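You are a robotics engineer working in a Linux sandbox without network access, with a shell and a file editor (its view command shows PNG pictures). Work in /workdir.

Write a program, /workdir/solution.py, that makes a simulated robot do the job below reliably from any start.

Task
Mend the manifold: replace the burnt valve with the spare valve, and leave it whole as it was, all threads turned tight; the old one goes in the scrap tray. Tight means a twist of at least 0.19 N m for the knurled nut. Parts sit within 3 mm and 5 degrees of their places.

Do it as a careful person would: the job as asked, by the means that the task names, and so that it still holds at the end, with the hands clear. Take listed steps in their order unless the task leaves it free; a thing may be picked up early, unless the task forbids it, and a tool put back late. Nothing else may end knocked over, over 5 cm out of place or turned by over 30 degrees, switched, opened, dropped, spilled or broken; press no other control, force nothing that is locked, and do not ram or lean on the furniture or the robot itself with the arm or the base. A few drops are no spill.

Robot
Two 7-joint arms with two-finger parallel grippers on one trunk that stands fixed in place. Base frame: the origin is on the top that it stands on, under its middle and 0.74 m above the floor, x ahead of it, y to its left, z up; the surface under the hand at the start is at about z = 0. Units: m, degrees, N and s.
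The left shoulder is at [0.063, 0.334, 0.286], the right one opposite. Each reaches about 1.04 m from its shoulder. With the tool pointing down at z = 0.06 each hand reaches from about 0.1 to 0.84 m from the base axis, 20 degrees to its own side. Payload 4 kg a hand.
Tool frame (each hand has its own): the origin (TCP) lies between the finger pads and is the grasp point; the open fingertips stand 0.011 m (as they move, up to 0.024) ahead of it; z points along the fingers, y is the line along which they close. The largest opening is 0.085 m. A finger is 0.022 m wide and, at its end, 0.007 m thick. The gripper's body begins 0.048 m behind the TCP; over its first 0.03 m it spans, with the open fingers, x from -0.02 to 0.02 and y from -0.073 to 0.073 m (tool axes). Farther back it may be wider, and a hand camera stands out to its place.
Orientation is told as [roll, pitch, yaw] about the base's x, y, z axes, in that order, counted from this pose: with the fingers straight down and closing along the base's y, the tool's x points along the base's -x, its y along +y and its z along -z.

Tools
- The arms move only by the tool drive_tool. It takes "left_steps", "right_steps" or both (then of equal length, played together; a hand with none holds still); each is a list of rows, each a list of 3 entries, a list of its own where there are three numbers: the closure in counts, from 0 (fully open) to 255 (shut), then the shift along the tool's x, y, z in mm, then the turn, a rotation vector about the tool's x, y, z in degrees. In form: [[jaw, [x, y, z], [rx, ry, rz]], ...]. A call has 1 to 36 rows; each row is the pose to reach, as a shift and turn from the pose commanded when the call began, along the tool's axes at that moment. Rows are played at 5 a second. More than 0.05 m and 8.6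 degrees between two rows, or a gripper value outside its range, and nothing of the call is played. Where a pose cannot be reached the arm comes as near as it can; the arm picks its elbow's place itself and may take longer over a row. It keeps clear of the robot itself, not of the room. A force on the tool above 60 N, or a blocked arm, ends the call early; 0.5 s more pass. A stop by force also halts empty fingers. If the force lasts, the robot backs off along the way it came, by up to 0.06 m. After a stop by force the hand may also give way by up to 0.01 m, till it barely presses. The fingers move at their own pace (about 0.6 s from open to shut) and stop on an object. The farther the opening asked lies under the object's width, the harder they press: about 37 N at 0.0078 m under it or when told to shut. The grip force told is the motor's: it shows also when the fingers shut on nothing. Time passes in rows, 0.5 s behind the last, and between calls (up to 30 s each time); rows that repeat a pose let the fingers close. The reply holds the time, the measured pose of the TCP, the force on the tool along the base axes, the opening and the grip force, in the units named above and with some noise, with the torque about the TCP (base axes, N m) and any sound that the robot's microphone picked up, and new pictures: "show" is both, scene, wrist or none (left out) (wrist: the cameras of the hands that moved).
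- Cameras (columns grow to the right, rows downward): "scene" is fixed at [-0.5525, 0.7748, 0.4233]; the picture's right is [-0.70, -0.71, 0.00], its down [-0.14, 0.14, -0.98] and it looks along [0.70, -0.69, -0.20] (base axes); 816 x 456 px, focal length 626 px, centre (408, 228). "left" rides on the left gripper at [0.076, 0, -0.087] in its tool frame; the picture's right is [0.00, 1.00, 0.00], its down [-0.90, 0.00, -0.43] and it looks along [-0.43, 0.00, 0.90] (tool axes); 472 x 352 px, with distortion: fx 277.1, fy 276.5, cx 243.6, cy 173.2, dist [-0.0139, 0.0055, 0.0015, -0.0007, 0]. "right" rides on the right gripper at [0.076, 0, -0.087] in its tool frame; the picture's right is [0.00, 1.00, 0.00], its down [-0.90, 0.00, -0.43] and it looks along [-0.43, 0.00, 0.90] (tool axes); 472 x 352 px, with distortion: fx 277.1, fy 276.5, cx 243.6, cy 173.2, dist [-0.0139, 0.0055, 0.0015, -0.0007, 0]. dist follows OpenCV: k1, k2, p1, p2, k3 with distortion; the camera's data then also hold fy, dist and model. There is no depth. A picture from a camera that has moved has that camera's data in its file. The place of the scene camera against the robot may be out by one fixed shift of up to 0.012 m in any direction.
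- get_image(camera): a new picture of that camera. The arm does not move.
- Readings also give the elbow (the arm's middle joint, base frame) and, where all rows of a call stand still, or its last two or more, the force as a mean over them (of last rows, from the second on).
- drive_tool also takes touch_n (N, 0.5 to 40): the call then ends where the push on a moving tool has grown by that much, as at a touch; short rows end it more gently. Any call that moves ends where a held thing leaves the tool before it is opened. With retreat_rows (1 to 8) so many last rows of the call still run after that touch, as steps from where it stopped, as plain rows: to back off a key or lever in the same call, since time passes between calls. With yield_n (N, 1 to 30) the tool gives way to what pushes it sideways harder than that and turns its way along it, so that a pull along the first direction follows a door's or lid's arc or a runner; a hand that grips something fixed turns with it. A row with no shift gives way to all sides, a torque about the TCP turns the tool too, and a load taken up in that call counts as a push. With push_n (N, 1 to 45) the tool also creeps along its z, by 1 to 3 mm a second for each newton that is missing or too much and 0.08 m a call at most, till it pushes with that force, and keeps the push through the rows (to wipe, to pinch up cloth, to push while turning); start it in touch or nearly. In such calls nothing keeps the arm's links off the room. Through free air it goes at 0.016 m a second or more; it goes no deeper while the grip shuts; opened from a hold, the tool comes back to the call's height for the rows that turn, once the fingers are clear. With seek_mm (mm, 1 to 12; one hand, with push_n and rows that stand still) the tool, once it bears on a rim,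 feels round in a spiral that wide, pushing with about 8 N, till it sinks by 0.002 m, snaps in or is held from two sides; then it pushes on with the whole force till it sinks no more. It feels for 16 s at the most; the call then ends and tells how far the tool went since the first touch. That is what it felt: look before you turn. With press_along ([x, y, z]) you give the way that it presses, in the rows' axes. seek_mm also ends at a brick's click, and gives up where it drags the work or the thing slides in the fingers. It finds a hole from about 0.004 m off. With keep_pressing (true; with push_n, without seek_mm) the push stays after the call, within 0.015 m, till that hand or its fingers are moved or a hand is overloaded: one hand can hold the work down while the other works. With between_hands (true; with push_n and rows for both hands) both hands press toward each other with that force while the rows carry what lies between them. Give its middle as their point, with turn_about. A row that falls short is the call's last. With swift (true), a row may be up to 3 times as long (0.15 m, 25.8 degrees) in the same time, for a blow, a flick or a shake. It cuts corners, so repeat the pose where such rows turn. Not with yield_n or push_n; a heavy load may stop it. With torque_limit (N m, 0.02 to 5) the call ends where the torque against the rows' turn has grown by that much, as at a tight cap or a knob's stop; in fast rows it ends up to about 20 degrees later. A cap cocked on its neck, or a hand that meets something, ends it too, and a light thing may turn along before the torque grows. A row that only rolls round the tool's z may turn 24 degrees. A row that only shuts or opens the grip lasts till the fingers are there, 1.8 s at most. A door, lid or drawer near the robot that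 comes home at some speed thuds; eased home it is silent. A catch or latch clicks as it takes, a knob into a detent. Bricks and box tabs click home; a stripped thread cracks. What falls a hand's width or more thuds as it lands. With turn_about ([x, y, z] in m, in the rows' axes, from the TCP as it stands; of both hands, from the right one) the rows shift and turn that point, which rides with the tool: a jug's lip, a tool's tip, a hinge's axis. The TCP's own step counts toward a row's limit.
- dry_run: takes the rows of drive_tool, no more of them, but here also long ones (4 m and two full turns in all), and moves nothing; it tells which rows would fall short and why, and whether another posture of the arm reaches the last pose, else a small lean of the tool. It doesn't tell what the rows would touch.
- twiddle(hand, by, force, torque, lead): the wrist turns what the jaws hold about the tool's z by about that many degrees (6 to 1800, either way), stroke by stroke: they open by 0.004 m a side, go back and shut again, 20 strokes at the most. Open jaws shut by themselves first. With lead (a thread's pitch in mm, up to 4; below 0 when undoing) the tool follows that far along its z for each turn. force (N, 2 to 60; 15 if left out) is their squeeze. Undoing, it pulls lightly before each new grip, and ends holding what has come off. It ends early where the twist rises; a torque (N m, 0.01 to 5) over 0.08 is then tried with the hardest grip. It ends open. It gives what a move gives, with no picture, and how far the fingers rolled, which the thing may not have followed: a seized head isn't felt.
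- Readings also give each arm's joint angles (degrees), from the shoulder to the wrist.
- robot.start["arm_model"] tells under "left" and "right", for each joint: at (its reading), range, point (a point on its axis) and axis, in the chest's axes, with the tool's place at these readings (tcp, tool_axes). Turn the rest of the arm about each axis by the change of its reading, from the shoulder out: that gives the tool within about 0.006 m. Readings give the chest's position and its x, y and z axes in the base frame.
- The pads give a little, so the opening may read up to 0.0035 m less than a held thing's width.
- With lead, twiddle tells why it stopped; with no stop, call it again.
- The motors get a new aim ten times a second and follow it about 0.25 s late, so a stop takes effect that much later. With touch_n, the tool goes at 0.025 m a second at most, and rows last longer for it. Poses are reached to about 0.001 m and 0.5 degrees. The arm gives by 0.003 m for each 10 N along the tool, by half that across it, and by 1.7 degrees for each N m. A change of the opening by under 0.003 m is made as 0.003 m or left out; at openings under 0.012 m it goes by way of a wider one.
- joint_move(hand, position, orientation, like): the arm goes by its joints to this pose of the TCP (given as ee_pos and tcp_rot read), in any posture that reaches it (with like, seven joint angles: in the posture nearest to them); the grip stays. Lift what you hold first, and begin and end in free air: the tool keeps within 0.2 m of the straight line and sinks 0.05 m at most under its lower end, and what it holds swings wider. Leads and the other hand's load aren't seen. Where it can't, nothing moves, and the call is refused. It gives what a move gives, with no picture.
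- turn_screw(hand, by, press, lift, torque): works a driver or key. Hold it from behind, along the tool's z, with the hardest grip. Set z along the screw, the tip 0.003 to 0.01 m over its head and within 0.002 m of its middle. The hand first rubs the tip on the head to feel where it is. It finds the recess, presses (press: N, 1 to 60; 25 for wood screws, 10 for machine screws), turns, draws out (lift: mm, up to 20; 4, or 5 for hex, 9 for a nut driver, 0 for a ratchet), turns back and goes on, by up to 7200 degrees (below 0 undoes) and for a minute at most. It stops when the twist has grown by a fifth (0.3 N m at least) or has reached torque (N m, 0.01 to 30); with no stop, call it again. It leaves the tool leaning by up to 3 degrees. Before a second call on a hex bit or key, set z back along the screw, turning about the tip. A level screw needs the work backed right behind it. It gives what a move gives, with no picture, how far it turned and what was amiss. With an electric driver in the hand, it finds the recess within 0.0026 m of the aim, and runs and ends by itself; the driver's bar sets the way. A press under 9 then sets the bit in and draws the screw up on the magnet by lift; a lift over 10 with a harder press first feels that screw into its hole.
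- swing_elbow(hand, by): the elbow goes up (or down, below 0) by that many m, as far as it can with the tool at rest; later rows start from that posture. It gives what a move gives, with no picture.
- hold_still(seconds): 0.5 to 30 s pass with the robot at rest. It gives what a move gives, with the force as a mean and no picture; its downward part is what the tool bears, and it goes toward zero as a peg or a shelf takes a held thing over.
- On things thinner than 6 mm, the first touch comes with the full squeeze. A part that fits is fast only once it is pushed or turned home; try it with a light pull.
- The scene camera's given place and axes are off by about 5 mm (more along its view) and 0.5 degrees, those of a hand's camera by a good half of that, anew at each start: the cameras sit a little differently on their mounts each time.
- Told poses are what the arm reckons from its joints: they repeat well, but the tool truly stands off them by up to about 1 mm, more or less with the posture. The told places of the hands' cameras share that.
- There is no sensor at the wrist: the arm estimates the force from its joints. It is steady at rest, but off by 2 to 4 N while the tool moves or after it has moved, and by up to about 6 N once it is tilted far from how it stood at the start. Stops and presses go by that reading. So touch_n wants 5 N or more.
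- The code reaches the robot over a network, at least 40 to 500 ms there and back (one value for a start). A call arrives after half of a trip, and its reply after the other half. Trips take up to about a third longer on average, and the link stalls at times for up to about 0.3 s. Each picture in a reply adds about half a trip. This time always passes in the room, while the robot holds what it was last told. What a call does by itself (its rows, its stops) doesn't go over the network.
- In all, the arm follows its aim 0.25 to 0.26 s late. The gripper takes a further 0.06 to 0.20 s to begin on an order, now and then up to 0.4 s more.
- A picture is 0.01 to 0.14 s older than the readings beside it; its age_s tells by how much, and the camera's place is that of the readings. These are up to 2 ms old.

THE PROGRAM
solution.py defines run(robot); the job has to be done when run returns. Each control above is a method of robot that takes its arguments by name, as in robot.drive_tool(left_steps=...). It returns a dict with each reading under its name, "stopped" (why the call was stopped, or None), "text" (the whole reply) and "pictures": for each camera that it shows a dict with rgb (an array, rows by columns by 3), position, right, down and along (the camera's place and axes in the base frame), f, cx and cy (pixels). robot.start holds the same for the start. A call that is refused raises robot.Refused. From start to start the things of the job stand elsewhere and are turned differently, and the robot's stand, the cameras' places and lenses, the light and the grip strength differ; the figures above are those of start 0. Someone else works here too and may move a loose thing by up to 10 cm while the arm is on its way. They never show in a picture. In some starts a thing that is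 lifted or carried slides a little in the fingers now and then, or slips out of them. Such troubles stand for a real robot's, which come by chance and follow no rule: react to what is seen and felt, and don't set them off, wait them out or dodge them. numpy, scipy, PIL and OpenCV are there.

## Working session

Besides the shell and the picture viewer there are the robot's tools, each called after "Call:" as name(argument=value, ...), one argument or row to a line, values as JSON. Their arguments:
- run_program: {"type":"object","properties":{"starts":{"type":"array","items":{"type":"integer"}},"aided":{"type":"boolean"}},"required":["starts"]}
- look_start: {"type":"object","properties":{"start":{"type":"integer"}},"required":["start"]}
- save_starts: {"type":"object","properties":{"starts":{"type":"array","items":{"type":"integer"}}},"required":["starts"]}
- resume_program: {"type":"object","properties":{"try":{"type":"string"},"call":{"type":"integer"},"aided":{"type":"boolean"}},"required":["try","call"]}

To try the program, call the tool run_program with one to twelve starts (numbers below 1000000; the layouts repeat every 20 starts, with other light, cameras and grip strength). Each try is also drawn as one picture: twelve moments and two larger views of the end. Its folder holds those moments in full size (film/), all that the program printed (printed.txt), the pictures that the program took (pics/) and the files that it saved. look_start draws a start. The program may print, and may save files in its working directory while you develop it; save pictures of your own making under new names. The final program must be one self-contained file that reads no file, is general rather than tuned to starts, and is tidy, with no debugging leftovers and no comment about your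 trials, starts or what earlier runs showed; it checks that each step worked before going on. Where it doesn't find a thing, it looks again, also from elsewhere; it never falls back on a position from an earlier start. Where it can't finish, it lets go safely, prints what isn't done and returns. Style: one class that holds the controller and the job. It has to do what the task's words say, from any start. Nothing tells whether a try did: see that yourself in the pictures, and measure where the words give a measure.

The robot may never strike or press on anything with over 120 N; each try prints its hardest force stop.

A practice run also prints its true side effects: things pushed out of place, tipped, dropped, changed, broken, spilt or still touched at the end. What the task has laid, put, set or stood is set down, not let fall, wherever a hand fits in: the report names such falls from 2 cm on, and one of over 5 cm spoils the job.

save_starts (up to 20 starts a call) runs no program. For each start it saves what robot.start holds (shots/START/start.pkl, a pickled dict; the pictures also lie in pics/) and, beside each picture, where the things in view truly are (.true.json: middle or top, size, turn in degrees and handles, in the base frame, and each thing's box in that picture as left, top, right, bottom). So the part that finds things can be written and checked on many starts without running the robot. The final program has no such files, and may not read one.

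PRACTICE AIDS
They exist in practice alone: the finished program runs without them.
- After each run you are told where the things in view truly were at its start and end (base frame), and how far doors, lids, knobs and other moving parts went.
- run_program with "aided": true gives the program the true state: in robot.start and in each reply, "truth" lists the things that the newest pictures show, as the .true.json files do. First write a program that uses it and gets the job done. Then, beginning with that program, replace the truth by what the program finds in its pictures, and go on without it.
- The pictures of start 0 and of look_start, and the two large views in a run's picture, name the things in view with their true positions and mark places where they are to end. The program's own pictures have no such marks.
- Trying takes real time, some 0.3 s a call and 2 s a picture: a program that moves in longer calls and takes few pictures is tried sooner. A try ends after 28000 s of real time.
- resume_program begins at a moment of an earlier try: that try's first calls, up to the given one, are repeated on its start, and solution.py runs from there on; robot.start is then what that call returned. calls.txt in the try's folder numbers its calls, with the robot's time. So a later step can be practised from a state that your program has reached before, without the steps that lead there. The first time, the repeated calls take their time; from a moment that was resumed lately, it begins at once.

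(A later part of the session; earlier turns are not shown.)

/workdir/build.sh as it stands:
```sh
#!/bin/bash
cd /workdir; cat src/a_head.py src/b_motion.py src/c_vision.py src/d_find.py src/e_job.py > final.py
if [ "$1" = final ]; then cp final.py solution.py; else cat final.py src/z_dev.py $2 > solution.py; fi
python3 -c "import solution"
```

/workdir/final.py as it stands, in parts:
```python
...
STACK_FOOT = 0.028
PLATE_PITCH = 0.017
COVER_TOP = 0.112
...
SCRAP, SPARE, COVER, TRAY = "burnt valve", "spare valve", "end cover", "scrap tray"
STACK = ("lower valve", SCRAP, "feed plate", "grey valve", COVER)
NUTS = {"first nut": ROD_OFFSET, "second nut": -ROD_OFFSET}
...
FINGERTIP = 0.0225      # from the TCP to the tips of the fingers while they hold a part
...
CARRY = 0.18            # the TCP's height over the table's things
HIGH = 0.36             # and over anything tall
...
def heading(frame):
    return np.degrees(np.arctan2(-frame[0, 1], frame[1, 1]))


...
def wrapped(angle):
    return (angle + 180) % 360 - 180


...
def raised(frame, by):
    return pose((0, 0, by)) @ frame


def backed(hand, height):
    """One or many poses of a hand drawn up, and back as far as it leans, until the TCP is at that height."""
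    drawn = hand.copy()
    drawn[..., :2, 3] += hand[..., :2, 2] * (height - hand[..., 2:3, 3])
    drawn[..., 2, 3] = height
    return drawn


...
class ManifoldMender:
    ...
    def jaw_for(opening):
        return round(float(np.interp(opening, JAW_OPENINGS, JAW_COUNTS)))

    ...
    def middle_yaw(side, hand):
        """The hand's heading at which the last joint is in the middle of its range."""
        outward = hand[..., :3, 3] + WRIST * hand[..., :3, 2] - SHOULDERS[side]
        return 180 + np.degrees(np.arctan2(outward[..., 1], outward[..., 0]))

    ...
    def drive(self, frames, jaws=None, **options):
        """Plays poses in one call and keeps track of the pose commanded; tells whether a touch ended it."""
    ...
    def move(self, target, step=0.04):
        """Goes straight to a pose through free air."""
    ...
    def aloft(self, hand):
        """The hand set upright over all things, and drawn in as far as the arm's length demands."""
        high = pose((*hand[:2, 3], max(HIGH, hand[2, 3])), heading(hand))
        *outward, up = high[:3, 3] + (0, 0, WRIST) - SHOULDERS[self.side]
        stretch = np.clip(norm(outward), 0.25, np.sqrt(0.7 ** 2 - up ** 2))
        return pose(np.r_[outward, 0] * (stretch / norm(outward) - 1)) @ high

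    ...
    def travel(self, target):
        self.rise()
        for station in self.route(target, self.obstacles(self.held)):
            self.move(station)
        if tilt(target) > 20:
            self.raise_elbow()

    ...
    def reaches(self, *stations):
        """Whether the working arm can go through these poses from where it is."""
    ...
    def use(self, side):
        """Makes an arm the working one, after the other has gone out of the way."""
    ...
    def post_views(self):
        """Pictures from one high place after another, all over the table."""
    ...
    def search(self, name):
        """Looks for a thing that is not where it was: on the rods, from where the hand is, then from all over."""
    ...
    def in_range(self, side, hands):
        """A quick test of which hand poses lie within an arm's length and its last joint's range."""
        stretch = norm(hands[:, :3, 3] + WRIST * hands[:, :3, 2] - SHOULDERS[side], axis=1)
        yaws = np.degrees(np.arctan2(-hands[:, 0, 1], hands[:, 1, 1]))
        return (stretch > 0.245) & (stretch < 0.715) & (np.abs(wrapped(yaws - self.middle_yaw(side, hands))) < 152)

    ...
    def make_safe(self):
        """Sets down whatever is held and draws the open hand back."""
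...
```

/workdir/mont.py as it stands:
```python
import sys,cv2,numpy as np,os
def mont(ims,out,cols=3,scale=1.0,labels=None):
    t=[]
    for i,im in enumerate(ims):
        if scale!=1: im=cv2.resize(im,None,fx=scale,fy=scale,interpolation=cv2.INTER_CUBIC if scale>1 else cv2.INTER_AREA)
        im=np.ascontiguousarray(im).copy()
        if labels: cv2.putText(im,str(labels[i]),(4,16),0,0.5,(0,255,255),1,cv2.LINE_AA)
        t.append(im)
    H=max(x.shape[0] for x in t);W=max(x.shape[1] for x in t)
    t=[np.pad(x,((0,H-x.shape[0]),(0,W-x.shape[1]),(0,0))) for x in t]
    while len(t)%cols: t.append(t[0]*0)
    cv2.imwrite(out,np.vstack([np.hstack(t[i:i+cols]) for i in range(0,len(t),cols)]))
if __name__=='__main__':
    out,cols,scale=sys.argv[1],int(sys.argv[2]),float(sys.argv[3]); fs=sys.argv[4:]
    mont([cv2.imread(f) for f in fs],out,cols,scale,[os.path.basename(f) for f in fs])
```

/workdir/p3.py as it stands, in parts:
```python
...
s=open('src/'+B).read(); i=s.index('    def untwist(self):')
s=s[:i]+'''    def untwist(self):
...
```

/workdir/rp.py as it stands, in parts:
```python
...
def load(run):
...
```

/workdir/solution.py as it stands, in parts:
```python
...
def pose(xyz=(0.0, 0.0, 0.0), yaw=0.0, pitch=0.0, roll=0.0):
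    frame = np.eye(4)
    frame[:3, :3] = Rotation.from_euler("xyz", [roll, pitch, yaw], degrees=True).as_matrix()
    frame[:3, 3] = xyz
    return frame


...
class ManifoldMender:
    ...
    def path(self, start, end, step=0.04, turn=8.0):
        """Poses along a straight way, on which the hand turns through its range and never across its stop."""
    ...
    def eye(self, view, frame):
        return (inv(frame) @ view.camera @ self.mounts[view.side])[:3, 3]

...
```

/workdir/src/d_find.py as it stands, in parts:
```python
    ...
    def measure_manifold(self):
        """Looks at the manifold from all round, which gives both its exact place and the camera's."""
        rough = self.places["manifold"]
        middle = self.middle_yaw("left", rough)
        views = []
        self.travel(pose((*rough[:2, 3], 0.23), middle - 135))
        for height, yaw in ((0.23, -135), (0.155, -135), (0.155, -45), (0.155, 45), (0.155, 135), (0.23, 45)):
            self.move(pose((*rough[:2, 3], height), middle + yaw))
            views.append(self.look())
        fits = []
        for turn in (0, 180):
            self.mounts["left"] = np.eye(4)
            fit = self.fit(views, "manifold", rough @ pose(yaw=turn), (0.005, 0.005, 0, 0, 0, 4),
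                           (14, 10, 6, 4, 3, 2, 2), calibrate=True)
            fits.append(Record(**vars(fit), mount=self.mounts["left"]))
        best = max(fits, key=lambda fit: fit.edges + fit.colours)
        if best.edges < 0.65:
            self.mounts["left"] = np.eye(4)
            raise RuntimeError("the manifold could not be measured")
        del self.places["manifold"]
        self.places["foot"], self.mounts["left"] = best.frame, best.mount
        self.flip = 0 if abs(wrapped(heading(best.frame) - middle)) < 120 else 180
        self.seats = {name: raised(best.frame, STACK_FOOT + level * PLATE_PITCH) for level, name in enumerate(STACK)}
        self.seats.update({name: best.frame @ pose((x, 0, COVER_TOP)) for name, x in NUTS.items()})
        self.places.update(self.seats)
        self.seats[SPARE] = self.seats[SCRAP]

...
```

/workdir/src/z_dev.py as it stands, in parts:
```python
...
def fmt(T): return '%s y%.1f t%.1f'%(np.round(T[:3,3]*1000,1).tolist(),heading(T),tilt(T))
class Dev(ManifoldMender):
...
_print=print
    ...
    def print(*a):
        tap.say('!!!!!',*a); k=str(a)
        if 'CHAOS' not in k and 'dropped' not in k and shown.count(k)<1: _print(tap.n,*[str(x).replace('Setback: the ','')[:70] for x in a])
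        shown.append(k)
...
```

```bash
cd /workdir && python3 - <<'EOF'
p='src/d_find.py'; s=open(p).read()
old='''        fits = []
        for turn in (0, 180):
            self.mounts["left"] = np.eye(4)
            fit = self.fit(views, "manifold", rough @ pose(yaw=turn), (0.005, 0.005, 0, 0, 0, 4),
'''
new='''        fits, shifts = [], (-0.006, 0, 0.006)
        for x, y, turn in product(shifts, shifts, (0, 180)):
            self.mounts["left"] = np.eye(4)
            fit = self.fit(views, "manifold", rough @ pose((x, y, 0), turn), (0.005, 0.005, 0, 0, 0, 4),
'''
assert old in s; open(p,'w').write(s.replace(old,new))
EOF
./build.sh final; cp old/final046.py solution.py
python3 - <<'EOF'
import glob,json,os
fs=sorted(glob.glob('/workdir/runs/046_start124/pics/*.json'),key=lambda f:int(os.path.basename(f).split('_')[0]))
print(len(fs))
for f in fs[62:110]:
    p=json.load(open(f)); print(os.path.basename(f)[:-5],[round(x,2) for x in p['position']],end=' | ')
EOF
echo; awk '$1>=270 && $1<=420 {printf "%s:%d:%s ",$1,$2,substr($4,1,3)}' runs/046_start124/calls.txt
```

```text
106
306_left [0.11, -0.2, 0.27] | 308_left [0.11, -0.21, 0.16] | 313_left [0.11, -0.21, 0.27] | 316_left [0.28, 0.04, 0.25] | 348_left [0.24, -0.1, 0.27] | 350_left [0.24, -0.1, 0.27] | 360_right [0.21, 0.11, 0.22] | 367_right [0.19, 0.1, 0.22] | 371_right [0.17, 0.18, 0.22] | 373_right [0.14, 0.14, 0.11] | 381_right [0.15, 0.17, 0.27] | 406_right [0.15, 0.08, 0.3] | 461_right [0.28, -0.68, 0.45] | 462_right [0.28, -0.68, 0.45] | 467_left [0.38, 0.14, 0.45] | 470_left [0.28, -0.02, 0.45] | 473_left [0.28, -0.2, 0.45] | 505_right [0.15, 0.08, 0.3] | 602_right [0.28, -0.68, 0.45] | 603_right [0.28, -0.68, 0.45] | 609_left [0.38, 0.14, 0.45] | 612_left [0.28, -0.02, 0.45] | 723_right [0.28, -0.68,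 0.45] | 724_right [0.28, -0.68, 0.45] | 729_left [0.38, 0.14, 0.45] | 734_left [0.28, -0.02, 0.45] | 816_left [0.15, 0.08, 0.3] | 823_left [0.13, 0.06, 0.3] | 824_right [0.28, -0.68, 0.45] | 827_left [0.38, 0.14, 0.45] | 830_left [0.28, -0.02, 0.45] | 908_right [0.28, -0.68, 0.45] | 909_right [0.28, -0.68, 0.45] | 914_left [0.38, 0.14, 0.45] | 917_left [0.28, -0.02, 0.45] | 952_left [0.16, 0.08, 0.3] | 959_left [0.13, 0.06, 0.3] | 960_right [0.28, -0.68, 0.45] | 963_left [0.38, 0.14, 0.45] | 966_left [0.28, -0.02, 0.45] | 970_left [0.28, -0.2, 0.45] | 999_left [0.21, 0.11, 0.22] | 1005_left [0.27, 0.15, 0.22] | 1026_right [0.15, 0.08, 0.3] | 
270:628:dri 271:633:dri 272:635:dri 273:636:dri 274:639:dri 275:640:dri 276:641:dri 277:642:dri 278:645:dri 279:651:dri 280:653:dri 281:654:dri 282:656:dri 283:662:dri 284:664:dri 285:672:dri 286:680:dri 287:687:dri 288:695:dri 289:702:dri 290:710:dri 291:718:dri 292:722:dri 293:751:twi 294:753:dri 295:765:twi 296:767:dri 297:772:dri 298:773:dri 299:775:dri 300:776:dri 301:777:dri 302:779:dri 303:780:dri 304:783:dry 305:784:dry 306:784:dry 307:790:dri 308:790:dry 309:791:dry 310:795:dri 311:797:dri 312:799:swi 313:800:dri 314:803:dri 315:805:dri 316:807:dri 317:809:dri 318:810:dri 319:811:dri 320:814:dry 321:816:dri 322:817:swi 323:818:dri 324:821:dri 325:822:dri 326:825:dri 327:826:dri 328:828:dri 329:829:dri 330:831:dri 331:833:dri 332:835:dri 333:836:dri 334:839:dry 335:844:dri 336:846:swi 337:847:dri 338:854:joi 339:854:dry 340:855:dri 341:856:dry 342:856:dry 343:857:dri 344:858:dry 345:858:dry 346:859:dry 347:859:dry 348:860:dri 349:861:dry 350:861:dry 351:862:dry 352:862:dry 353:869:dri 354:873:dri 355:874:dri 356:875:swi 357:876:dri 358:878:dry 359:885:dri 360:889:dri 361:890:dri 362:890:dry 363:891:dry 364:891:dry 365:892:dri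 366:893:dry 367:893:dry 368:894:dry 369:895:dri 370:895:dry 371:896:dry 372:896:dry 373:897:dry 374:898:dri 375:898:dry 376:899:dry 377:899:dry 378:899:dry 379:901:dri 380:901:dry 381:901:dry 382:902:dry 383:903:dri 384:904:dry 385:904:dry 386:904:dry 387:905:dry 388:906:dri 389:906:dry 390:907:dry 391:908:dri 392:909:dry 393:909:dry 394:910:dri 395:911:dry 396:911:dry 397:912:dri 398:913:dry 399:913:dry 400:914:dry 401:914:dry 402:915:dri 403:916:dry 404:916:dry 405:917:dry 406:918:dri 407:918:dry 408:919:dry 409:919:dry 410:921:dri 411:922:dri 412:923:dri 413:924:dry 414:925:dri 415:926:dry 416:931:dri 417:933:dri 418:933:dry 419:935:dri 420:937:dri 
```

```bash
cd /workdir && awk '/    def relief\(/,/    def set_down\(/' final.py; grep -n -i -E "mast|trunk" final.py | head
```

```text
    def relief(self, *ignored):
        """A map of the height of all known things but these."""
        heights = np.zeros(self.ground.shape)
        for solid in self.solids(*ignored):
            hull = cv2.convexHull(self.cell_of(solid.corners)[:, ::-1].astype(np.int32))
            patch = np.zeros_like(heights)
            cv2.fillConvexPoly(patch, hull, solid.corners[:, 2].max())
            if solid.name == TRAY:
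                patch[cv2.erode(patch, np.ones((5, 5))) > 0] = TRAY_FLOOR
            heights = np.maximum(heights, patch.round(3))
        return heights

    def obstacles(self, *ignored):
        """For each height that things have, a map of the distance to what is at least that high."""
        unknown = cv2.morphologyEx(np.uint8(self.ground), cv2.MORPH_CLOSE, np.ones((3, 3))) == 0
        heights = np.where(unknown, 0.29, self.relief(*ignored))
        levels = np.unique(heights)
        maps = [cv2.distanceTransform(np.uint8(heights < level), cv2.DIST_L2, 5) * CELL for level in levels]
        return Record(levels=levels, maps=np.array(maps + [np.ones_like(maps[0])]))

    def cell_of(self, points):
        cells = np.round((points[..., :2] - (GRID_X[0], GRID_Y[0])) / CELL).astype(int)
        return np.clip(cells, 0, np.array(self.ground.shape) - 1)

    def clearance(self, frames, points, obstacles):
        """For each pose, how far sideways the points riding on it stay from anything as high as they are."""
        points = points @ frames[:, :3, :3].transpose(0, 2, 1) + frames[:, None, :3, 3]
        level = np.searchsorted(obstacles.levels, np.maximum(points[..., 2] - 0.002, 0.001))
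        cells = self.cell_of(points)
        return obstacles.maps[level, cells[..., 0], cells[..., 1]].min(axis=1)

    def room_to_come(self, hands, points, obstacles):
        """For each pose of a hand, the least clearance there and on the way down to it."""
        way = [hands, hands @ pose((0, 0, 0.045)), backed(hands, 0.12), backed(hands, CARRY)]
        return np.min([self.clearance(frames, points, obstacles) for frames in way], axis=0)

    def hand_points(self, opening, held=None):
        """Points on the outside of the fingers, the gripper, its camera and what it holds."""
        half = opening / 2
        bends = (half + 0.008, -0.023), (half + 0.018, 0.01), (0.072, 0.048), (0.072, 0.078)
        profile = np.vstack([np.linspace(lower, upper, 4) for lower, upper in zip(bends, bends[1:])])
        points = [(x, sign * y, z) for y, z in profile for x in (-0.013, 0.013) for sign in (-1, 1)]
        points += product((-0.02, 0.02), np.linspace(-0.06, 0.06, 7), [0.048])
        points += product(np.linspace(-0.11, -0.03, 5), np.linspace(-0.04, 0.04, 5), (0.072, 0.13))
        points += [point for z in (0.08, 0.17, 0.26) for point in circle(0.046, 12, z)]
        if held:
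            points += list(placed(self.grip, self.outline(held, 0)))
        return np.array(points)

    def outline(self, name, margin):
        """Points all through the box that holds a thing with that margin."""
        corners = self.models[name].corners
        low, high = corners.min(axis=0) - margin, corners.max(axis=0) + margin
        return np.array(list(product(*(np.linspace(a, b, 2 + int((b - a) / 0.02)) for a, b in zip(low, high)))))

    def in_range(self, side, hands):
        """A quick test of which hand poses lie within an arm's length and its last joint's range."""
        stretch = norm(hands[:, :3, 3] + WRIST * hands[:, :3, 2] - SHOULDERS[side], axis=1)
        yaws = np.degrees(np.arctan2(-hands[:, 0, 1], hands[:, 1, 1]))
        return (stretch > 0.245) & (stretch < 0.715) & (np.abs(wrapped(yaws - self.middle_yaw(side, hands))) < 152)

    def first_reachable(self, hands, later=None):
        """The index of the first hand pose that the working arm can come down to (and then to the later one)."""
        self.rise()
        for _ in range(2):
            obstacles, refused = self.obstacles(self.held), []
            for index, hand in enumerate(hands):
                if len(refused) == 15:
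                    break
                if any(distance < 0.04 and angle < 4 for distance, angle in (apart(hand, other) for other in refused)):
                    continue
                way = [*self.route(backed(hand, CARRY), obstacles), raised(hand, -0.003), backed(hand, CARRY)]
                if self.reaches(*way, *([] if later is None else [backed(later[index], CARRY), later[index]])):
                    return index
                refused.append(hand)
            if not self.untwist():
                break
        return None

    def plain_hold(self):
        """The hand's pose in a part's frame for the grip with which it is fitted."""
        return pose((0, 0, FINGERTIP + 0.004), self.flip)

    def holds(self, name):
        """The ways to take a loose part, the better first: each an arm and poses of its hand in the part's frame.

        A nut that is not upright is best taken with a lean from which the hand can turn it towards upright.
        """
        over = turned_over(name, self.places[name])
        rest = lying(name, over)
        turns, shifts, height = (self.flip, self.flip + 180), (0,), 0.004
        if name in NUTS and over in (0, 180):
            ahead = heading(self.places["foot"]) - heading(self.places[name] @ inv(rest))
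            turns = ahead + np.array(sorted(range(-150, 181, 30), key=abs))
        elif name not in NUTS:
            shifts = (0.02, -0.02, 0) if over == 180 and name != SCRAP else (0, 0.02, -0.02)
            height = 0.022 if abs(over) == 90 else height

        def hold(lean, shift, turn, along=0.0, height=height):
            tips = (along, 0, height + 0.011 * abs(np.sin(np.radians(lean))))
            return inv(rest) @ pose((shift, 0, 0), turn) @ pose(tips, pitch=lean) @ pose((0, 0, FINGERTIP))

        groups = [(side, [hold(*choice) for choice in product(leans, shifts, turns)])
                  for leans, side in product(((0, 12, -12), (22, -22, 30, -30, 42)), SHOULDERS)]
        if name in NUTS and over == 180:
            groups.insert(0, ("left", [hold(60, 0, turn, -0.0055, 0.002) for turn in turns]))
        elif name in NUTS and over == 45:
            groups.insert(0, ("left", [hold(-22, 0, 180), hold(22, 0, 0), hold(0, 0, 180)]))
        elif name in NUTS and over:
            groups.insert(0, ("left", [hold(-30, 0, 90 + over, 0, 0.002), hold(60, 0, 90 - over, -0.004, 0.002)]))
        return [(side, np.array(holds)) for side, holds in groups]

    def plan_grasp(self, name):
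        """Chooses the arm for picking a loose part up; gives the hand's pose in the part's frame, or None."""
        frame, obstacles = self.places[name], self.obstacles(name)
        points = self.hand_points(self.width_of(name, frame) + SPREAD)
        for needed, (side, holds) in product((0.008, 0.001), self.holds(name)):
            hands = frame @ holds
            usable = self.in_range(side, hands) & (self.room_to_come(hands, points, obstacles) >= needed)
            if usable.any():
                self.use(side)
                index = self.first_reachable(hands[usable])
                if index is not None:
                    return holds[usable][index]
        return None

    def ways_out(self, name, obstacles):
        """The shifts along which a hemmed-in part can slide, those that give it most room first."""
        frame, outline, worth = self.places[name], self.outline(name, 0), {}
        for distance, direction in product((0.05, 0.08, 0.12), circle(1, 12)):
            way = np.array([pose(gone * direction) @ raised(frame, 0.003) for gone in np.linspace(0.03, distance, 6)])
            room = self.clearance(way, outline, obstacles)
            head_room = self.clearance(np.array([pose((*way[-1, :2, 3], 0.07))]), np.zeros((1, 3)), obstacles)[0]
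            stretch = min(norm((way[-1, :3, 3] - shoulder)[:2]) for shoulder in SHOULDERS.values())
            if room.min() > 0 and stretch < 0.6:
                worth[tuple(distance * direction)] = min(head_room, 0.1) + 2 * min(room[-1], 0.04) - 0.2 * distance
        return [np.array(shift) for shift in sorted(worth, key=worth.get, reverse=True)]

    def plan_drag(self, name):
        """Chooses the arm; gives the pose of its shut hand on a hemmed-in part and the shift that frees it, if any."""
        obstacles, points = self.obstacles(name), self.hand_points(0)
        middle = raised(pose(middle_of(name, self.places[name])), 0.005)
        hands = np.array([middle @ pose(yaw=yaw, pitch=lean) @ pose((-0.011 * np.sign(lean), 0, FINGERTIP))
                          for lean in (0, 15, -15, 30, -30, 45) for yaw in range(0, 360, 30)])
        approach = [backed(hands, 0.12), backed(hands, CARRY)]
        for shift, side in product(self.ways_out(name, obstacles)[:8], SHOULDERS):
            way = [pose(share * shift) @ hands for share in np.linspace(0, 1, 5)]
            room = np.min([self.clearance(frames, points, obstacles) for frames in approach + way], axis=0)
            usable = self.in_range(side, hands) & self.in_range(side, way[-1]) & (room > 0.001)
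            if usable.any():
                self.use(side)
                index = self.first_reachable(hands[usable], way[-1][usable])
                if index is not None:
                    return hands[usable][index], shift
        return None, None

    def best_rest(self):
        """The way up, as near to upright as the grip allows, in which the held part can be set down."""
        turns = (0, 90, -90, 180) if self.held in NUTS else (0, 50, -50, 180)
        points = placed(inv(self.grip), self.hand_points(self.opening))
        lowest = [min(placed(lying(self.held, turn), points)[:, 2].min(), -0.006) for turn in turns]
        return lying(self.held, turns[np.argmax(lowest)])

    def plan_spot(self):
        """A free place near the manifold for the held part, where the left hand can take it up again."""
        name, foot, rest = self.held, self.places["foot"], self.best_rest()
        obstacles = self.obstacles(name)
        places = self.cells[::4, ::4][self.ground[::4, ::4]]
        places = places[norm(places - foot[:3, 3], axis=1) < 0.7]
        choices = np.arange(-180, 180, 30)
        turns = np.repeat(choices, len(places))
        spots = np.repeat([pose(yaw=heading(foot) + turn) for turn in choices], len(places), axis=0)
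        spots[:, :3, 3] = np.tile(places, (len(choices), 1))
        hands, later = spots @ rest @ inv(self.grip), spots @ self.plain_hold()
        if name in NUTS and tilt(rest) > 45:
            later = spots @ pose(yaw=180 * (rest[0, 2] < -0.7)) @ pose((0.014, 0, 0.023), pitch=60)
        stretch = norm(spots[:, :2, 3] - SHOULDERS["left"][:2], axis=1)
        gaps = self.clearance(spots, self.outline(name, 0.006) * (1, 1, 0), obstacles)
        usable = self.in_range(self.side, hands) & self.in_range("left", later) & (stretch > 0.27) & (stretch < 0.67)
        usable &= gaps > CELL
        spots, hands, later, turns, gaps = (each[usable] for each in (spots, hands, later, turns, gaps))
        points = self.hand_points(self.opening + SPREAD)
        hand_room = np.minimum(*(self.room_to_come(frames, points, obstacles) for frames in (hands, later)))
        room = np.minimum(hand_room, gaps - 0.014)
        head_room = self.clearance(spots, np.array([(0, 0, 0.07)]), obstacles)
        repeats = sum(norm((spots - spot)[:, :2, 3], axis=1) < 0.04 for spot in self.parked[name])
        cost = (norm(spots[:, :3, 3] - foot[:3, 3], axis=1) + 0.0005 * np.abs(turns) + 0.1 * repeats
                + (room <= 0.008) - 8 * np.minimum(room, 0.025) - 2.5 * np.minimum(head_room, 0.15))
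        order = [index for index in np.argsort(cost) if hand_room[index] > 0.002]
        index = self.first_reachable(hands[order], later[order] if self.side == "left" else None)
        if index is None:
            raise RuntimeError(f"there is no room to set the {name} down")
        return spots[order[index]] @ rest

    # ------------------------------------------------------------------ picking up and setting down

    @staticmethod
    def width_of(name, frame=np.eye(4)):
        """How far apart the fingers are on a part that they took from above in that pose."""
        if name in NUTS:
            return 0.027
        return 0.0165 if abs(turned_over(name, frame)) == 90 else 0.042

    def in_tray(self, name):
        """Whether a part lies wholly inside the tray."""
        corners = placed(inv(self.places[TRAY]) @ self.places[name], self.models[name].corners)
        return (np.abs(corners[:, :2]) < (0.09, 0.055)).all() and corners[:, 2].min() < 0.012

    def drag_clear(self, name):
        """Presses the shut fingers on a part and draws it out into the open; tells whether there was a way to."""
        self.fumbles = 0
        hand, shift = self.plan_drag(name)
        if hand is None:
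            return False
        self.jaws[self.side] = 255
        self.travel(backed(hand, CARRY))
        if not self.still_there(name):
            return True
        self.move(raised(hand, 0.04))
        self.feel_to(raised(hand, -0.01), 6)
        self.drive(self.path(self.aim, pose(shift) @ self.aim, 0.005), push_n=10,
                   press_along=(TOOL_AXES @ -self.aim[2, :3]).tolist())
        self.places[name] = pose(shift) @ self.places[name]
        self.fallen.add(name)
        self.move(raised(self.aim, 0.04))
        self.rise()
        self.still_there(name)
        return True

    def make_room(self, name):
        """Moves a loose neighbour away from a part that is hemmed in; tells whether there was one to move."""
        gaps = {other: apart(self.places[other], self.places[name])[0] for other in self.seats
                if other != name and not self.on_rods(other) and not self.in_tray(other)}
        for other in sorted(gaps, key=gaps.get):
            if gaps[other] < 0.13 and self.plan_grasp(other) is not None:
                self.pick_up(other)
                self.park()
                return True
        return False

    def pick_up(self, name):
        """Takes a loose part, once it has been seen to lie still from near; tells whether its grip is known."""
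        self.untwist()
        for count in range(8):
            frame = self.places[name]
            askew = tilt(frame @ inv(lying(name, turned_over(name, frame)))) > 20 and frame[2, 3] < 0.06
            if (askew or self.fumbles > 1) and self.drag_clear(name):
                continue
            hold, width = self.plan_grasp(name), self.width_of(name, frame)
            if hold is None:
                if self.drag_clear(name) or self.make_room(name):
                    continue
                self.claim_ground(name)
                raise RuntimeError(f"the {name} lies where no hand can get at it")
            self.jaws[self.side] = self.jaw_for(width + SPREAD)
            self.travel(backed(self.places[name] @ hold, CARRY))
            if not self.still_there(name):
                continue
            self.move(self.places[name] @ hold @ pose((0, 0, 0.045)))
            if count < 4 and not self.still_there(name):
                continue
            hand = self.places[name] @ hold
            self.fumbles += 1
            self.move(hand @ pose((0, 0, 0.025)))
            if self.feel_to(hand, 12, 0.005) and apart(self.hand, hand)[0] > 0.004:
                raise RuntimeError(f"the fingers met something on their way to the {name}")
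            self.close_on(name, width)
            self.fumbles = 0
            self.lost.discard(name)
            self.rise()
            return self.measure_grip()
        raise RuntimeError(f"the {name} does not lie still")

    def fetch(self, name):
        """Gets a loose part into the left hand with the plain grip, first moving or righting it if need be."""
        for _ in range(7):
            known = self.pick_up(name)
            offset, slant = norm(self.grip[:2, 3]), tilt(self.grip)
            if name == SCRAP:
                fitting = slant < 7 or slant > 173
            else:
                ahead = name in NUTS or abs(wrapped(heading(self.grip) - self.flip)) < 90
                fitting = slant < 7 and offset < 0.004 and ahead
            if known and fitting and self.side == "left":
                return
            if known and name not in (SCRAP, *NUTS) and slant > 160 and offset > 0.012:
                self.hand_over()
            self.park()
        raise RuntimeError(f"the {name} could not be gripped squarely")

    def hand_over(self):
        """Rights a plate that is held upside down by passing it to the other hand, which takes it from above."""
        name, width = self.held, self.width_of(self.held)
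        self.travel(MEETING[self.side])
        self.untwist()
        self.swing_to(pose((0.36, 0, HIGH), heading(MEETING[self.side]), 88), LEVEL_POSTURE)
        if not self.measure_grip():
            raise RuntimeError(f"the {name} sits askew in the fingers")
        self.places[name] = self.hand @ self.grip
        free_end = self.grip @ pose((-np.sign(inv(self.grip)[0, 3]) * 0.02, 0, 0.004))
        hand = self.hand @ pose(free_end[:3, 3], roll=180) @ pose((0, 0, FINGERTIP))
        holder, grip = self.side, self.grip
        self.side, self.held = OTHER[holder], None
        try:
            self.jaws[self.side] = self.jaw_for(width + SPREAD)
            self.swing_to(hand @ pose((0, 0, 0.18)), LEVEL_POSTURE)
            self.move(hand @ pose((0, 0, 0.04)))
            self.feel_to(hand, 12, 0.005)
            self.close_on(name, width)
            holder, grip = self.side, self.grip
        finally:
            self.part_hands(holder, name, grip)

    def part_hands(self, holder, name, grip):
        """Takes the empty hand away from a plate, and turns the one that holds it upright again."""
        self.side = OTHER[holder]
        try:
            self.open_to(self.width_of(name) + SPREAD)
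            self.move(self.aim @ pose((0, 0, 0.18)), 0.03)
            self.swing_to(REST[self.side])
        finally:
            self.side, self.held, self.grip = holder, name, grip
        self.swing_to(MEETING[holder])

    def set_down(self, spot, lean=np.eye(4)):
```

```bash
cd /workdir && python3 mont.py v/n124.png 4 0.7 runs/046_start124/pics/{308_left,313_left,348_left,350_left,360_right,367_right,371_right,373_right,381_right,406_right,816_left,999_left}.png
```

```text
(no output)
```

View /workdir/v/n124.png

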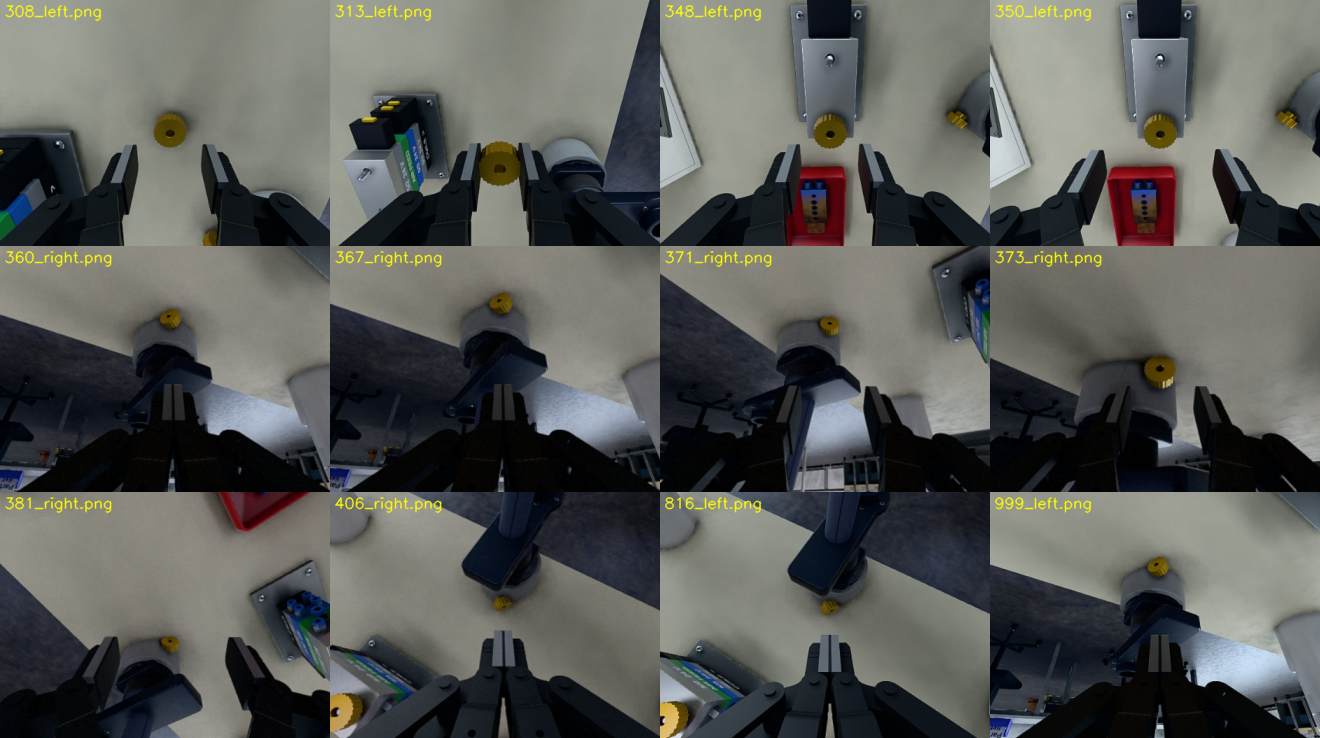

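```bash
cd /workdir && sed -n '61,200p' src/z_dev.py | cut -c1-170 | head -40; awk '/    def still_there\(/,/    def measure_grip\(/' final.py; awk '/    def search\(/,/    def level_camera\(/' final.py;  awk '/    def claim_ground\(/,/    def measure_manifold\(/' final.py; awk '/^def lying/,/^def middle_of/' final.py | head -40
```

```text
        o=super().plan_spot(*a); s.robot.say('   SPOT',s.held,fmt(o)); return o
    def attempt(s,action,name):
        s.robot.say('=====',action.__name__,name); return super().attempt(action,name)
_print=print
def run(robot):
    global print
    tap=Tap(robot)
    shown=[]
    def print(*a):
        tap.say('!!!!!',*a); k=str(a)
        if 'CHAOS' not in k and 'dropped' not in k and shown.count(k)<1: _print(tap.n,*[str(x).replace('Setback: the ','')[:70] for x in a])
        shown.append(k)
    d=Dev(tap)
    try: d.run()
    except Exception: tap.say(traceback.format_exc()); _print('CRASH',traceback.format_exc()[-300:])
    finally:
        pickle.dump(tap.log,open('calls.pkl','wb')); tap.f.close(); cv2.imwrite('ground.png',np.uint8(d.ground)*255)
    def still_there(self, name):
        """Looks at a loose thing again and notes its pose; tells whether it has stayed put."""
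        known, view = self.places[name], self.look()
        if self.side == "right" and name not in NUTS:
            self.level_camera(view, name)
        seen = self.locate(view, name, known)
        if not seen:
            self.search(name)
            return False
        self.places[name] = seen.frame
        distance, angle = apart(known, seen.frame)
        return distance < 0.004 and angle < (12 if name in NUTS else 6)

    def measure_grip(self):
    def search(self, name):
        """Looks for a thing that is not where it was: on the rods, from where the hand is, then from all over."""
        self.rise()
        if name in self.seats and norm((self.places[name] - self.seats[name])[:2, 3]) < 0.03:
            frame = self.see_on_rods(name)
            if frame is not None:
                self.places[name] = frame
                return
        found = []
        for count, view in enumerate(chain([self.look()], self.post_views())):
            found += filter(None, [self.locate(view, name)])
            best = max(found, key=lambda seen: seen.score, default=None)
            if best and (min(best.edges, best.colours) > 0.85 or count >= 5):
                break
        if not found:
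            if name in self.seats:
                (self.lost if name in self.fallen else self.fallen).add(name)
            raise RuntimeError(f"the {name} was not found")
        self.places[name] = best.frame

    def level_camera(self, view, name):
    def claim_ground(self, name):
        """Counts the table under and just around a known thing as table."""
        corners = self.models[name].corners
        local = placed(inv(self.places[name]), self.cells)
        near = (local > corners.min(axis=0) - 0.02) & (local < corners.max(axis=0) + 0.02)
        self.ground |= near.all(axis=2)

    def measure_manifold(self):
def lying(name, turn):
    """A thing's pose when it lies at the origin, turned over by that angle: a nut about y, a plate about x."""
    frame = pose(pitch=turn) @ pose((0, 0, -0.0118)) if name in NUTS else pose(roll=turn) @ pose((0, 0, -0.0085))
    return raised(frame, -placed(frame, corners_of(SHAPES[name]))[:, 2].min())


def rests_of(name):
    """The turns on which a part can rest; a nut also rests aslant, on its hub and its rim."""
    return [0, 180, 90, -90] + [45] * (name in NUTS)


def turned_over(name, frame):
    """The turn, of those on which it can rest, by which a part in that pose lies turned over."""
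    return max(rests_of(name), key=lambda turn: lying(name, turn)[2, :3] @ frame[2, :3])


MEETING = {"left": pose((0.33, 0.1, HIGH), 90), "right": pose((0.33, -0.1, HIGH), 270)}
REST = {"left": pose((0.28, 0.6, HIGH), 270), "right": pose((0.28, -0.6, HIGH), 90)}
TWO_FITTINGS = (-0.009, 0.009)

NUT = [disc(0, 0.0134, 0.0066, 0.0169, BRASS), disc(0, 0.007, 0, 0.0066, BRASS, contrast=0.3),
       disc(0, 0.0033, 0.0169, 0.0169, None), disc(0, 0.0033, 0, 0, None)]
FOOT = [block(-0.0737, 0.0737, 0.044, 0, 0.009, GREY), block(-0.042, 0.042, 0.021, 0.009, STACK_FOOT, DARK)]
SHAPES = {
    "lower valve": plate(GREY, DARK, TWO_FITTINGS),
    "grey valve": plate(GREY, DARK, TWO_FITTINGS),
    SPARE: plate(BLUE, DARK, TWO_FITTINGS),
    SCRAP: plate(MIXED, BROWN, TWO_FITTINGS),
    "feed plate": plate(GREEN, None, (0.0,)),
    COVER: plate(GREY),
    "first nut": NUT,
    "second nut": NUT,
    TRAY: [block(-0.0895, 0.0895, 0.0545, 0, 0.03, RED, contrast=0.2),
           block(-0.0895, 0.0895, 0.0545, 0.029, 0.03, None)],
    "foot": FOOT + [disc(x, 0.003, STACK_FOOT, ROD_TIP, GREY) for x in NUTS.values()],
}
SHAPES["manifold"] = (
    FOOT + [p for level, name in enumerate(STACK) for p in moved(SHAPES[name], 0, STACK_FOOT + level * PLATE_PITCH)]
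    + [p for x in NUTS.values() for p in moved(NUT, x, COVER_TOP)])
```

```bash
cd /workdir && cat > x16.py <<'EOF'

def setup(s,foot=(0.24,-0.05),tray=(0.27,0.2)):
    s.jaws={'left':s.jaw_for(s.opening),'right':0}
    s.make_safe()
    f=pose((*foot,0),90); s.places['foot']=f
    middle=s.middle_yaw('left',f); s.flip=0 if abs(wrapped(heading(f)-middle))<120 else 180
    s.seats={name:raised(f,STACK_FOOT+level*PLATE_PITCH) for level,name in enumerate(STACK)}
    s.seats.update({name:f@pose((x,0,COVER_TOP)) for name,x in NUTS.items()})
    s.seats[SPARE]=s.seats[SCRAP]; s.places.update(s.seats)
    s.places[TRAY]=pose((*tray,0),90); s.places[SCRAP]=pose((tray[0],tray[1]+0.0105,0.004),90)
    s.ground|=(s.cells[...,0]>0.12)&(s.cells[...,0]<0.4)&(np.abs(s.cells[...,1])<0.25)
    s.move(s.aloft(s.aim))
    for k,v in enumerate(s.post_views()):
        if k==4: break
    s.use('left')
def xrun(s):
    setup(s)
    n='second nut'; s.fallen.add(n); s.places[n]=pose((0.06,0.02,0)); s.search(n)
    print('found',fmt(s.places[n]),[ (t['centre'],t['yaw'],t['tilt']) for t in s.robot.truth if 'nut' in t['name']])
    for side in ('right','left'):
        s.use(side)
        s.travel(pose((0.2,0.02*(1 if side=='left' else -1),HIGH),s.middle_yaw(side,pose((0.2,0,HIGH)))))
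        for jaw in (255,s.jaw_for(0.043)):
          s.drive([s.aim],[jaw])
          for bearing in (-60,-20,20,60):
            out=[]
            for lean in (15,30,45,60):
              best=[]
              for roll in (0,90,180,270):
                r0=None
                for r in (0.11,0.09,0.075,0.065,0.055,0.047):
                    h=pose(yaw=bearing)@pose((r,0,0.012),pitch=lean)@pose(yaw=roll)@pose((0,0,FINGERTIP))
                    if not s.in_range(side,h[None])[0] or not s.reaches(backed(h,CARRY),h): break
                    r0=r
                best.append('-' if r0 is None else '%d'%round(r0*1000))
              out.append('L%d:%s'%(lean,'/'.join(best)))
            _print(side,jaw,bearing,*out)
Dev.run=xrun
EOF
./build.sh dev x16.py
```

```text
(no output)
```

Call:
resume_program(
  try="046_start124",
  call=303,
  aided=true,
)

```text
start 124: the program ran to its end; ended at 1129 s after 723 calls; force stops 0; side effects: none; picture: runs/049_start124/film.png
truly, at the start (base frame, m): grey valve middle [0.24, -0.061, 0.037], turned -90.0 degrees; spare valve middle [0.185, -0.271, 0.009], turned 85.0 degrees; feed plate middle [0.24, -0.044, 0.07], turned -90.0 degrees; grey valve middle [0.24, -0.061, 0.087], turned -90.0 degrees; end cover middle [0.24, -0.05, 0.104], turned -90.0 degrees; knurled nut middle [0.24, -0.022, 0.12], turned -90.0 degrees; knurled nut middle [0.24, -0.078, 0.12], turned -90.0 degrees; burnt valve middle [0.24, -0.061, 0.053], turned -90.0 degrees; scrap tray top [0.27, 0.2, 0.004], turned -90.0 degrees; valve leaflet middle [0.55, -0.107, 0.133], turned -90.0 degrees; scrap tray middle [0.27, 0.2, 0.015], turned -90.0 degrees
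truly, at the end (base frame, m): grey valve middle [0.24, -0.061, 0.037], turned -90.0 degrees; spare valve middle [0.24, -0.06, 0.053], turned -90.0 degrees; feed plate middle [0.24, -0.045, 0.07], turned -90.0 degrees; grey valve middle [0.24, -0.061, 0.087], turned -90.0 degrees; end cover middle [0.239, -0.051, 0.104], turned -90.0 degrees; knurled nut middle [0.24, -0.022, 0.12], turned -118.0 degrees; knurled nut middle [0.054, 0.02, 0.013], turned 147.0 degrees; burnt valve middle [0.269, 0.198, 0.013], turned 90.0 degrees; scrap tray top [0.27, 0.2, 0.004], turned -90.0 degrees; scrap tray middle [0.27, 0.2, 0.015], turned -90.0 degrees
18 found [48.5, 14.6, 13.4] y55.3 t90.0 [([0.24, -0.022, 0.12], -118.0, 0), ([0.054, 0.02, 0.013], 147.0, 90)]
right 255 -60 L15:-/-/-/- L30:-/-/-/- L45:-/-/-/- L60:-/-/-/-
right 255 -20 L15:75/-/65/65 L30:65/-/65/65 L45:65/90/65/55 L60:55/55/55/55
right 255 20 L15:75/65/65/65 L30:65/65/65/65 L45:65/55/65/55 L60:55/-/55/55
right 255 60 L15:-/65/65/65 L30:-/65/65/- L45:-/-/-/- L60:-/-/-/-
right 127 -60 L15:-/-/-/- L30:-/-/-/- L45:-/-/-/- L60:-/-/-/-
right 127 -20 L15:75/-/65/90 L30:55/-/55/90 L45:55/90/55/75 L60:47/75/47/75
right 127 20 L15:75/90/65/90 L30:55/90/55/90 L45:55/75/55/75 L60:55/-/55/75
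right 127 60 L15:-/90/65/90 L30:-/90/55/- L45:-/-/-/- L60:-/-/-/-
left 255 -60 L15:-/65/65/65 L30:-/-/65/65 L45:-/-/-/- L60:-/-/-/-
left 255 -20 L15:75/65/65/65 L30:65/65/65/65 L45:65/65/65/65 L60:55/55/55/-
left 255 20 L15:75/65/65/- L30:65/65/65/- L45:55/55/55/90 L60:55/55/55/55
left 255 60 L15:-/-/-/- L30:-/-/-/- L45:-/-/-/- L60:-/-/-/-
left 127 -60 L15:-/90/65/90 L30:-/-/55/90 L45:-/-/-/- L60:-/-/-/-
left 127 -20 L15:75/90/65/90 L30:55/90/55/90 L45:55/75/55/75 L60:55/75/55/-
left 127 20 L15:75/90/65/- L30:55/90/55/- L45:55/75/55/90 L60:47/65/47/65
left 127 60 L15:-/-/-/- L30:-/-/-/- L45:-/-/-/- L60:-/-/-/-
```

```bash
cd /workdir && cp old/final046.py solution.py; r=$(ls -d runs/*start124 | tail -1); grep " dry " $r/log.txt | cut -d' ' -f4- | sed 's/[0-9.]\+/N/g' | cut -c1-150 | sort | uniq -c | sort -rn | head -8
```

```text
    538 every row is in reach
     58 right hand would fall short: row N (row N: the arm would meet the robot's body; short by N m and N degrees; no clear posture reaches the last pose fro
     58 left hand would fall short: row N (row N: the arm would meet the robot's body; short by N m and N degrees; no clear posture reaches the last pose from
      6 right hand would fall short: row N (row N: the arm would meet the robot's body; short by N m and N degrees; another posture of the arm reaches the las
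      6 left hand would fall short: row N (row N: the arm would meet the robot's body; short by N m and N degrees; another posture of the arm reaches the last
      4 right hand would fall short: row N, N, N (row N: the arm would meet the other arm; short by N m and N degrees; another posture of the arm reaches the 
      4 right hand would fall short: row N, N (row N: joint N at its end (N is at the shoulder); short by N m and N degrees; another posture of the arm reache
      4 left hand would fall short: row N, N, N, N (row N: joint N at its end (N is at the shoulder); short by N m and N degrees; another posture of the arm r
```

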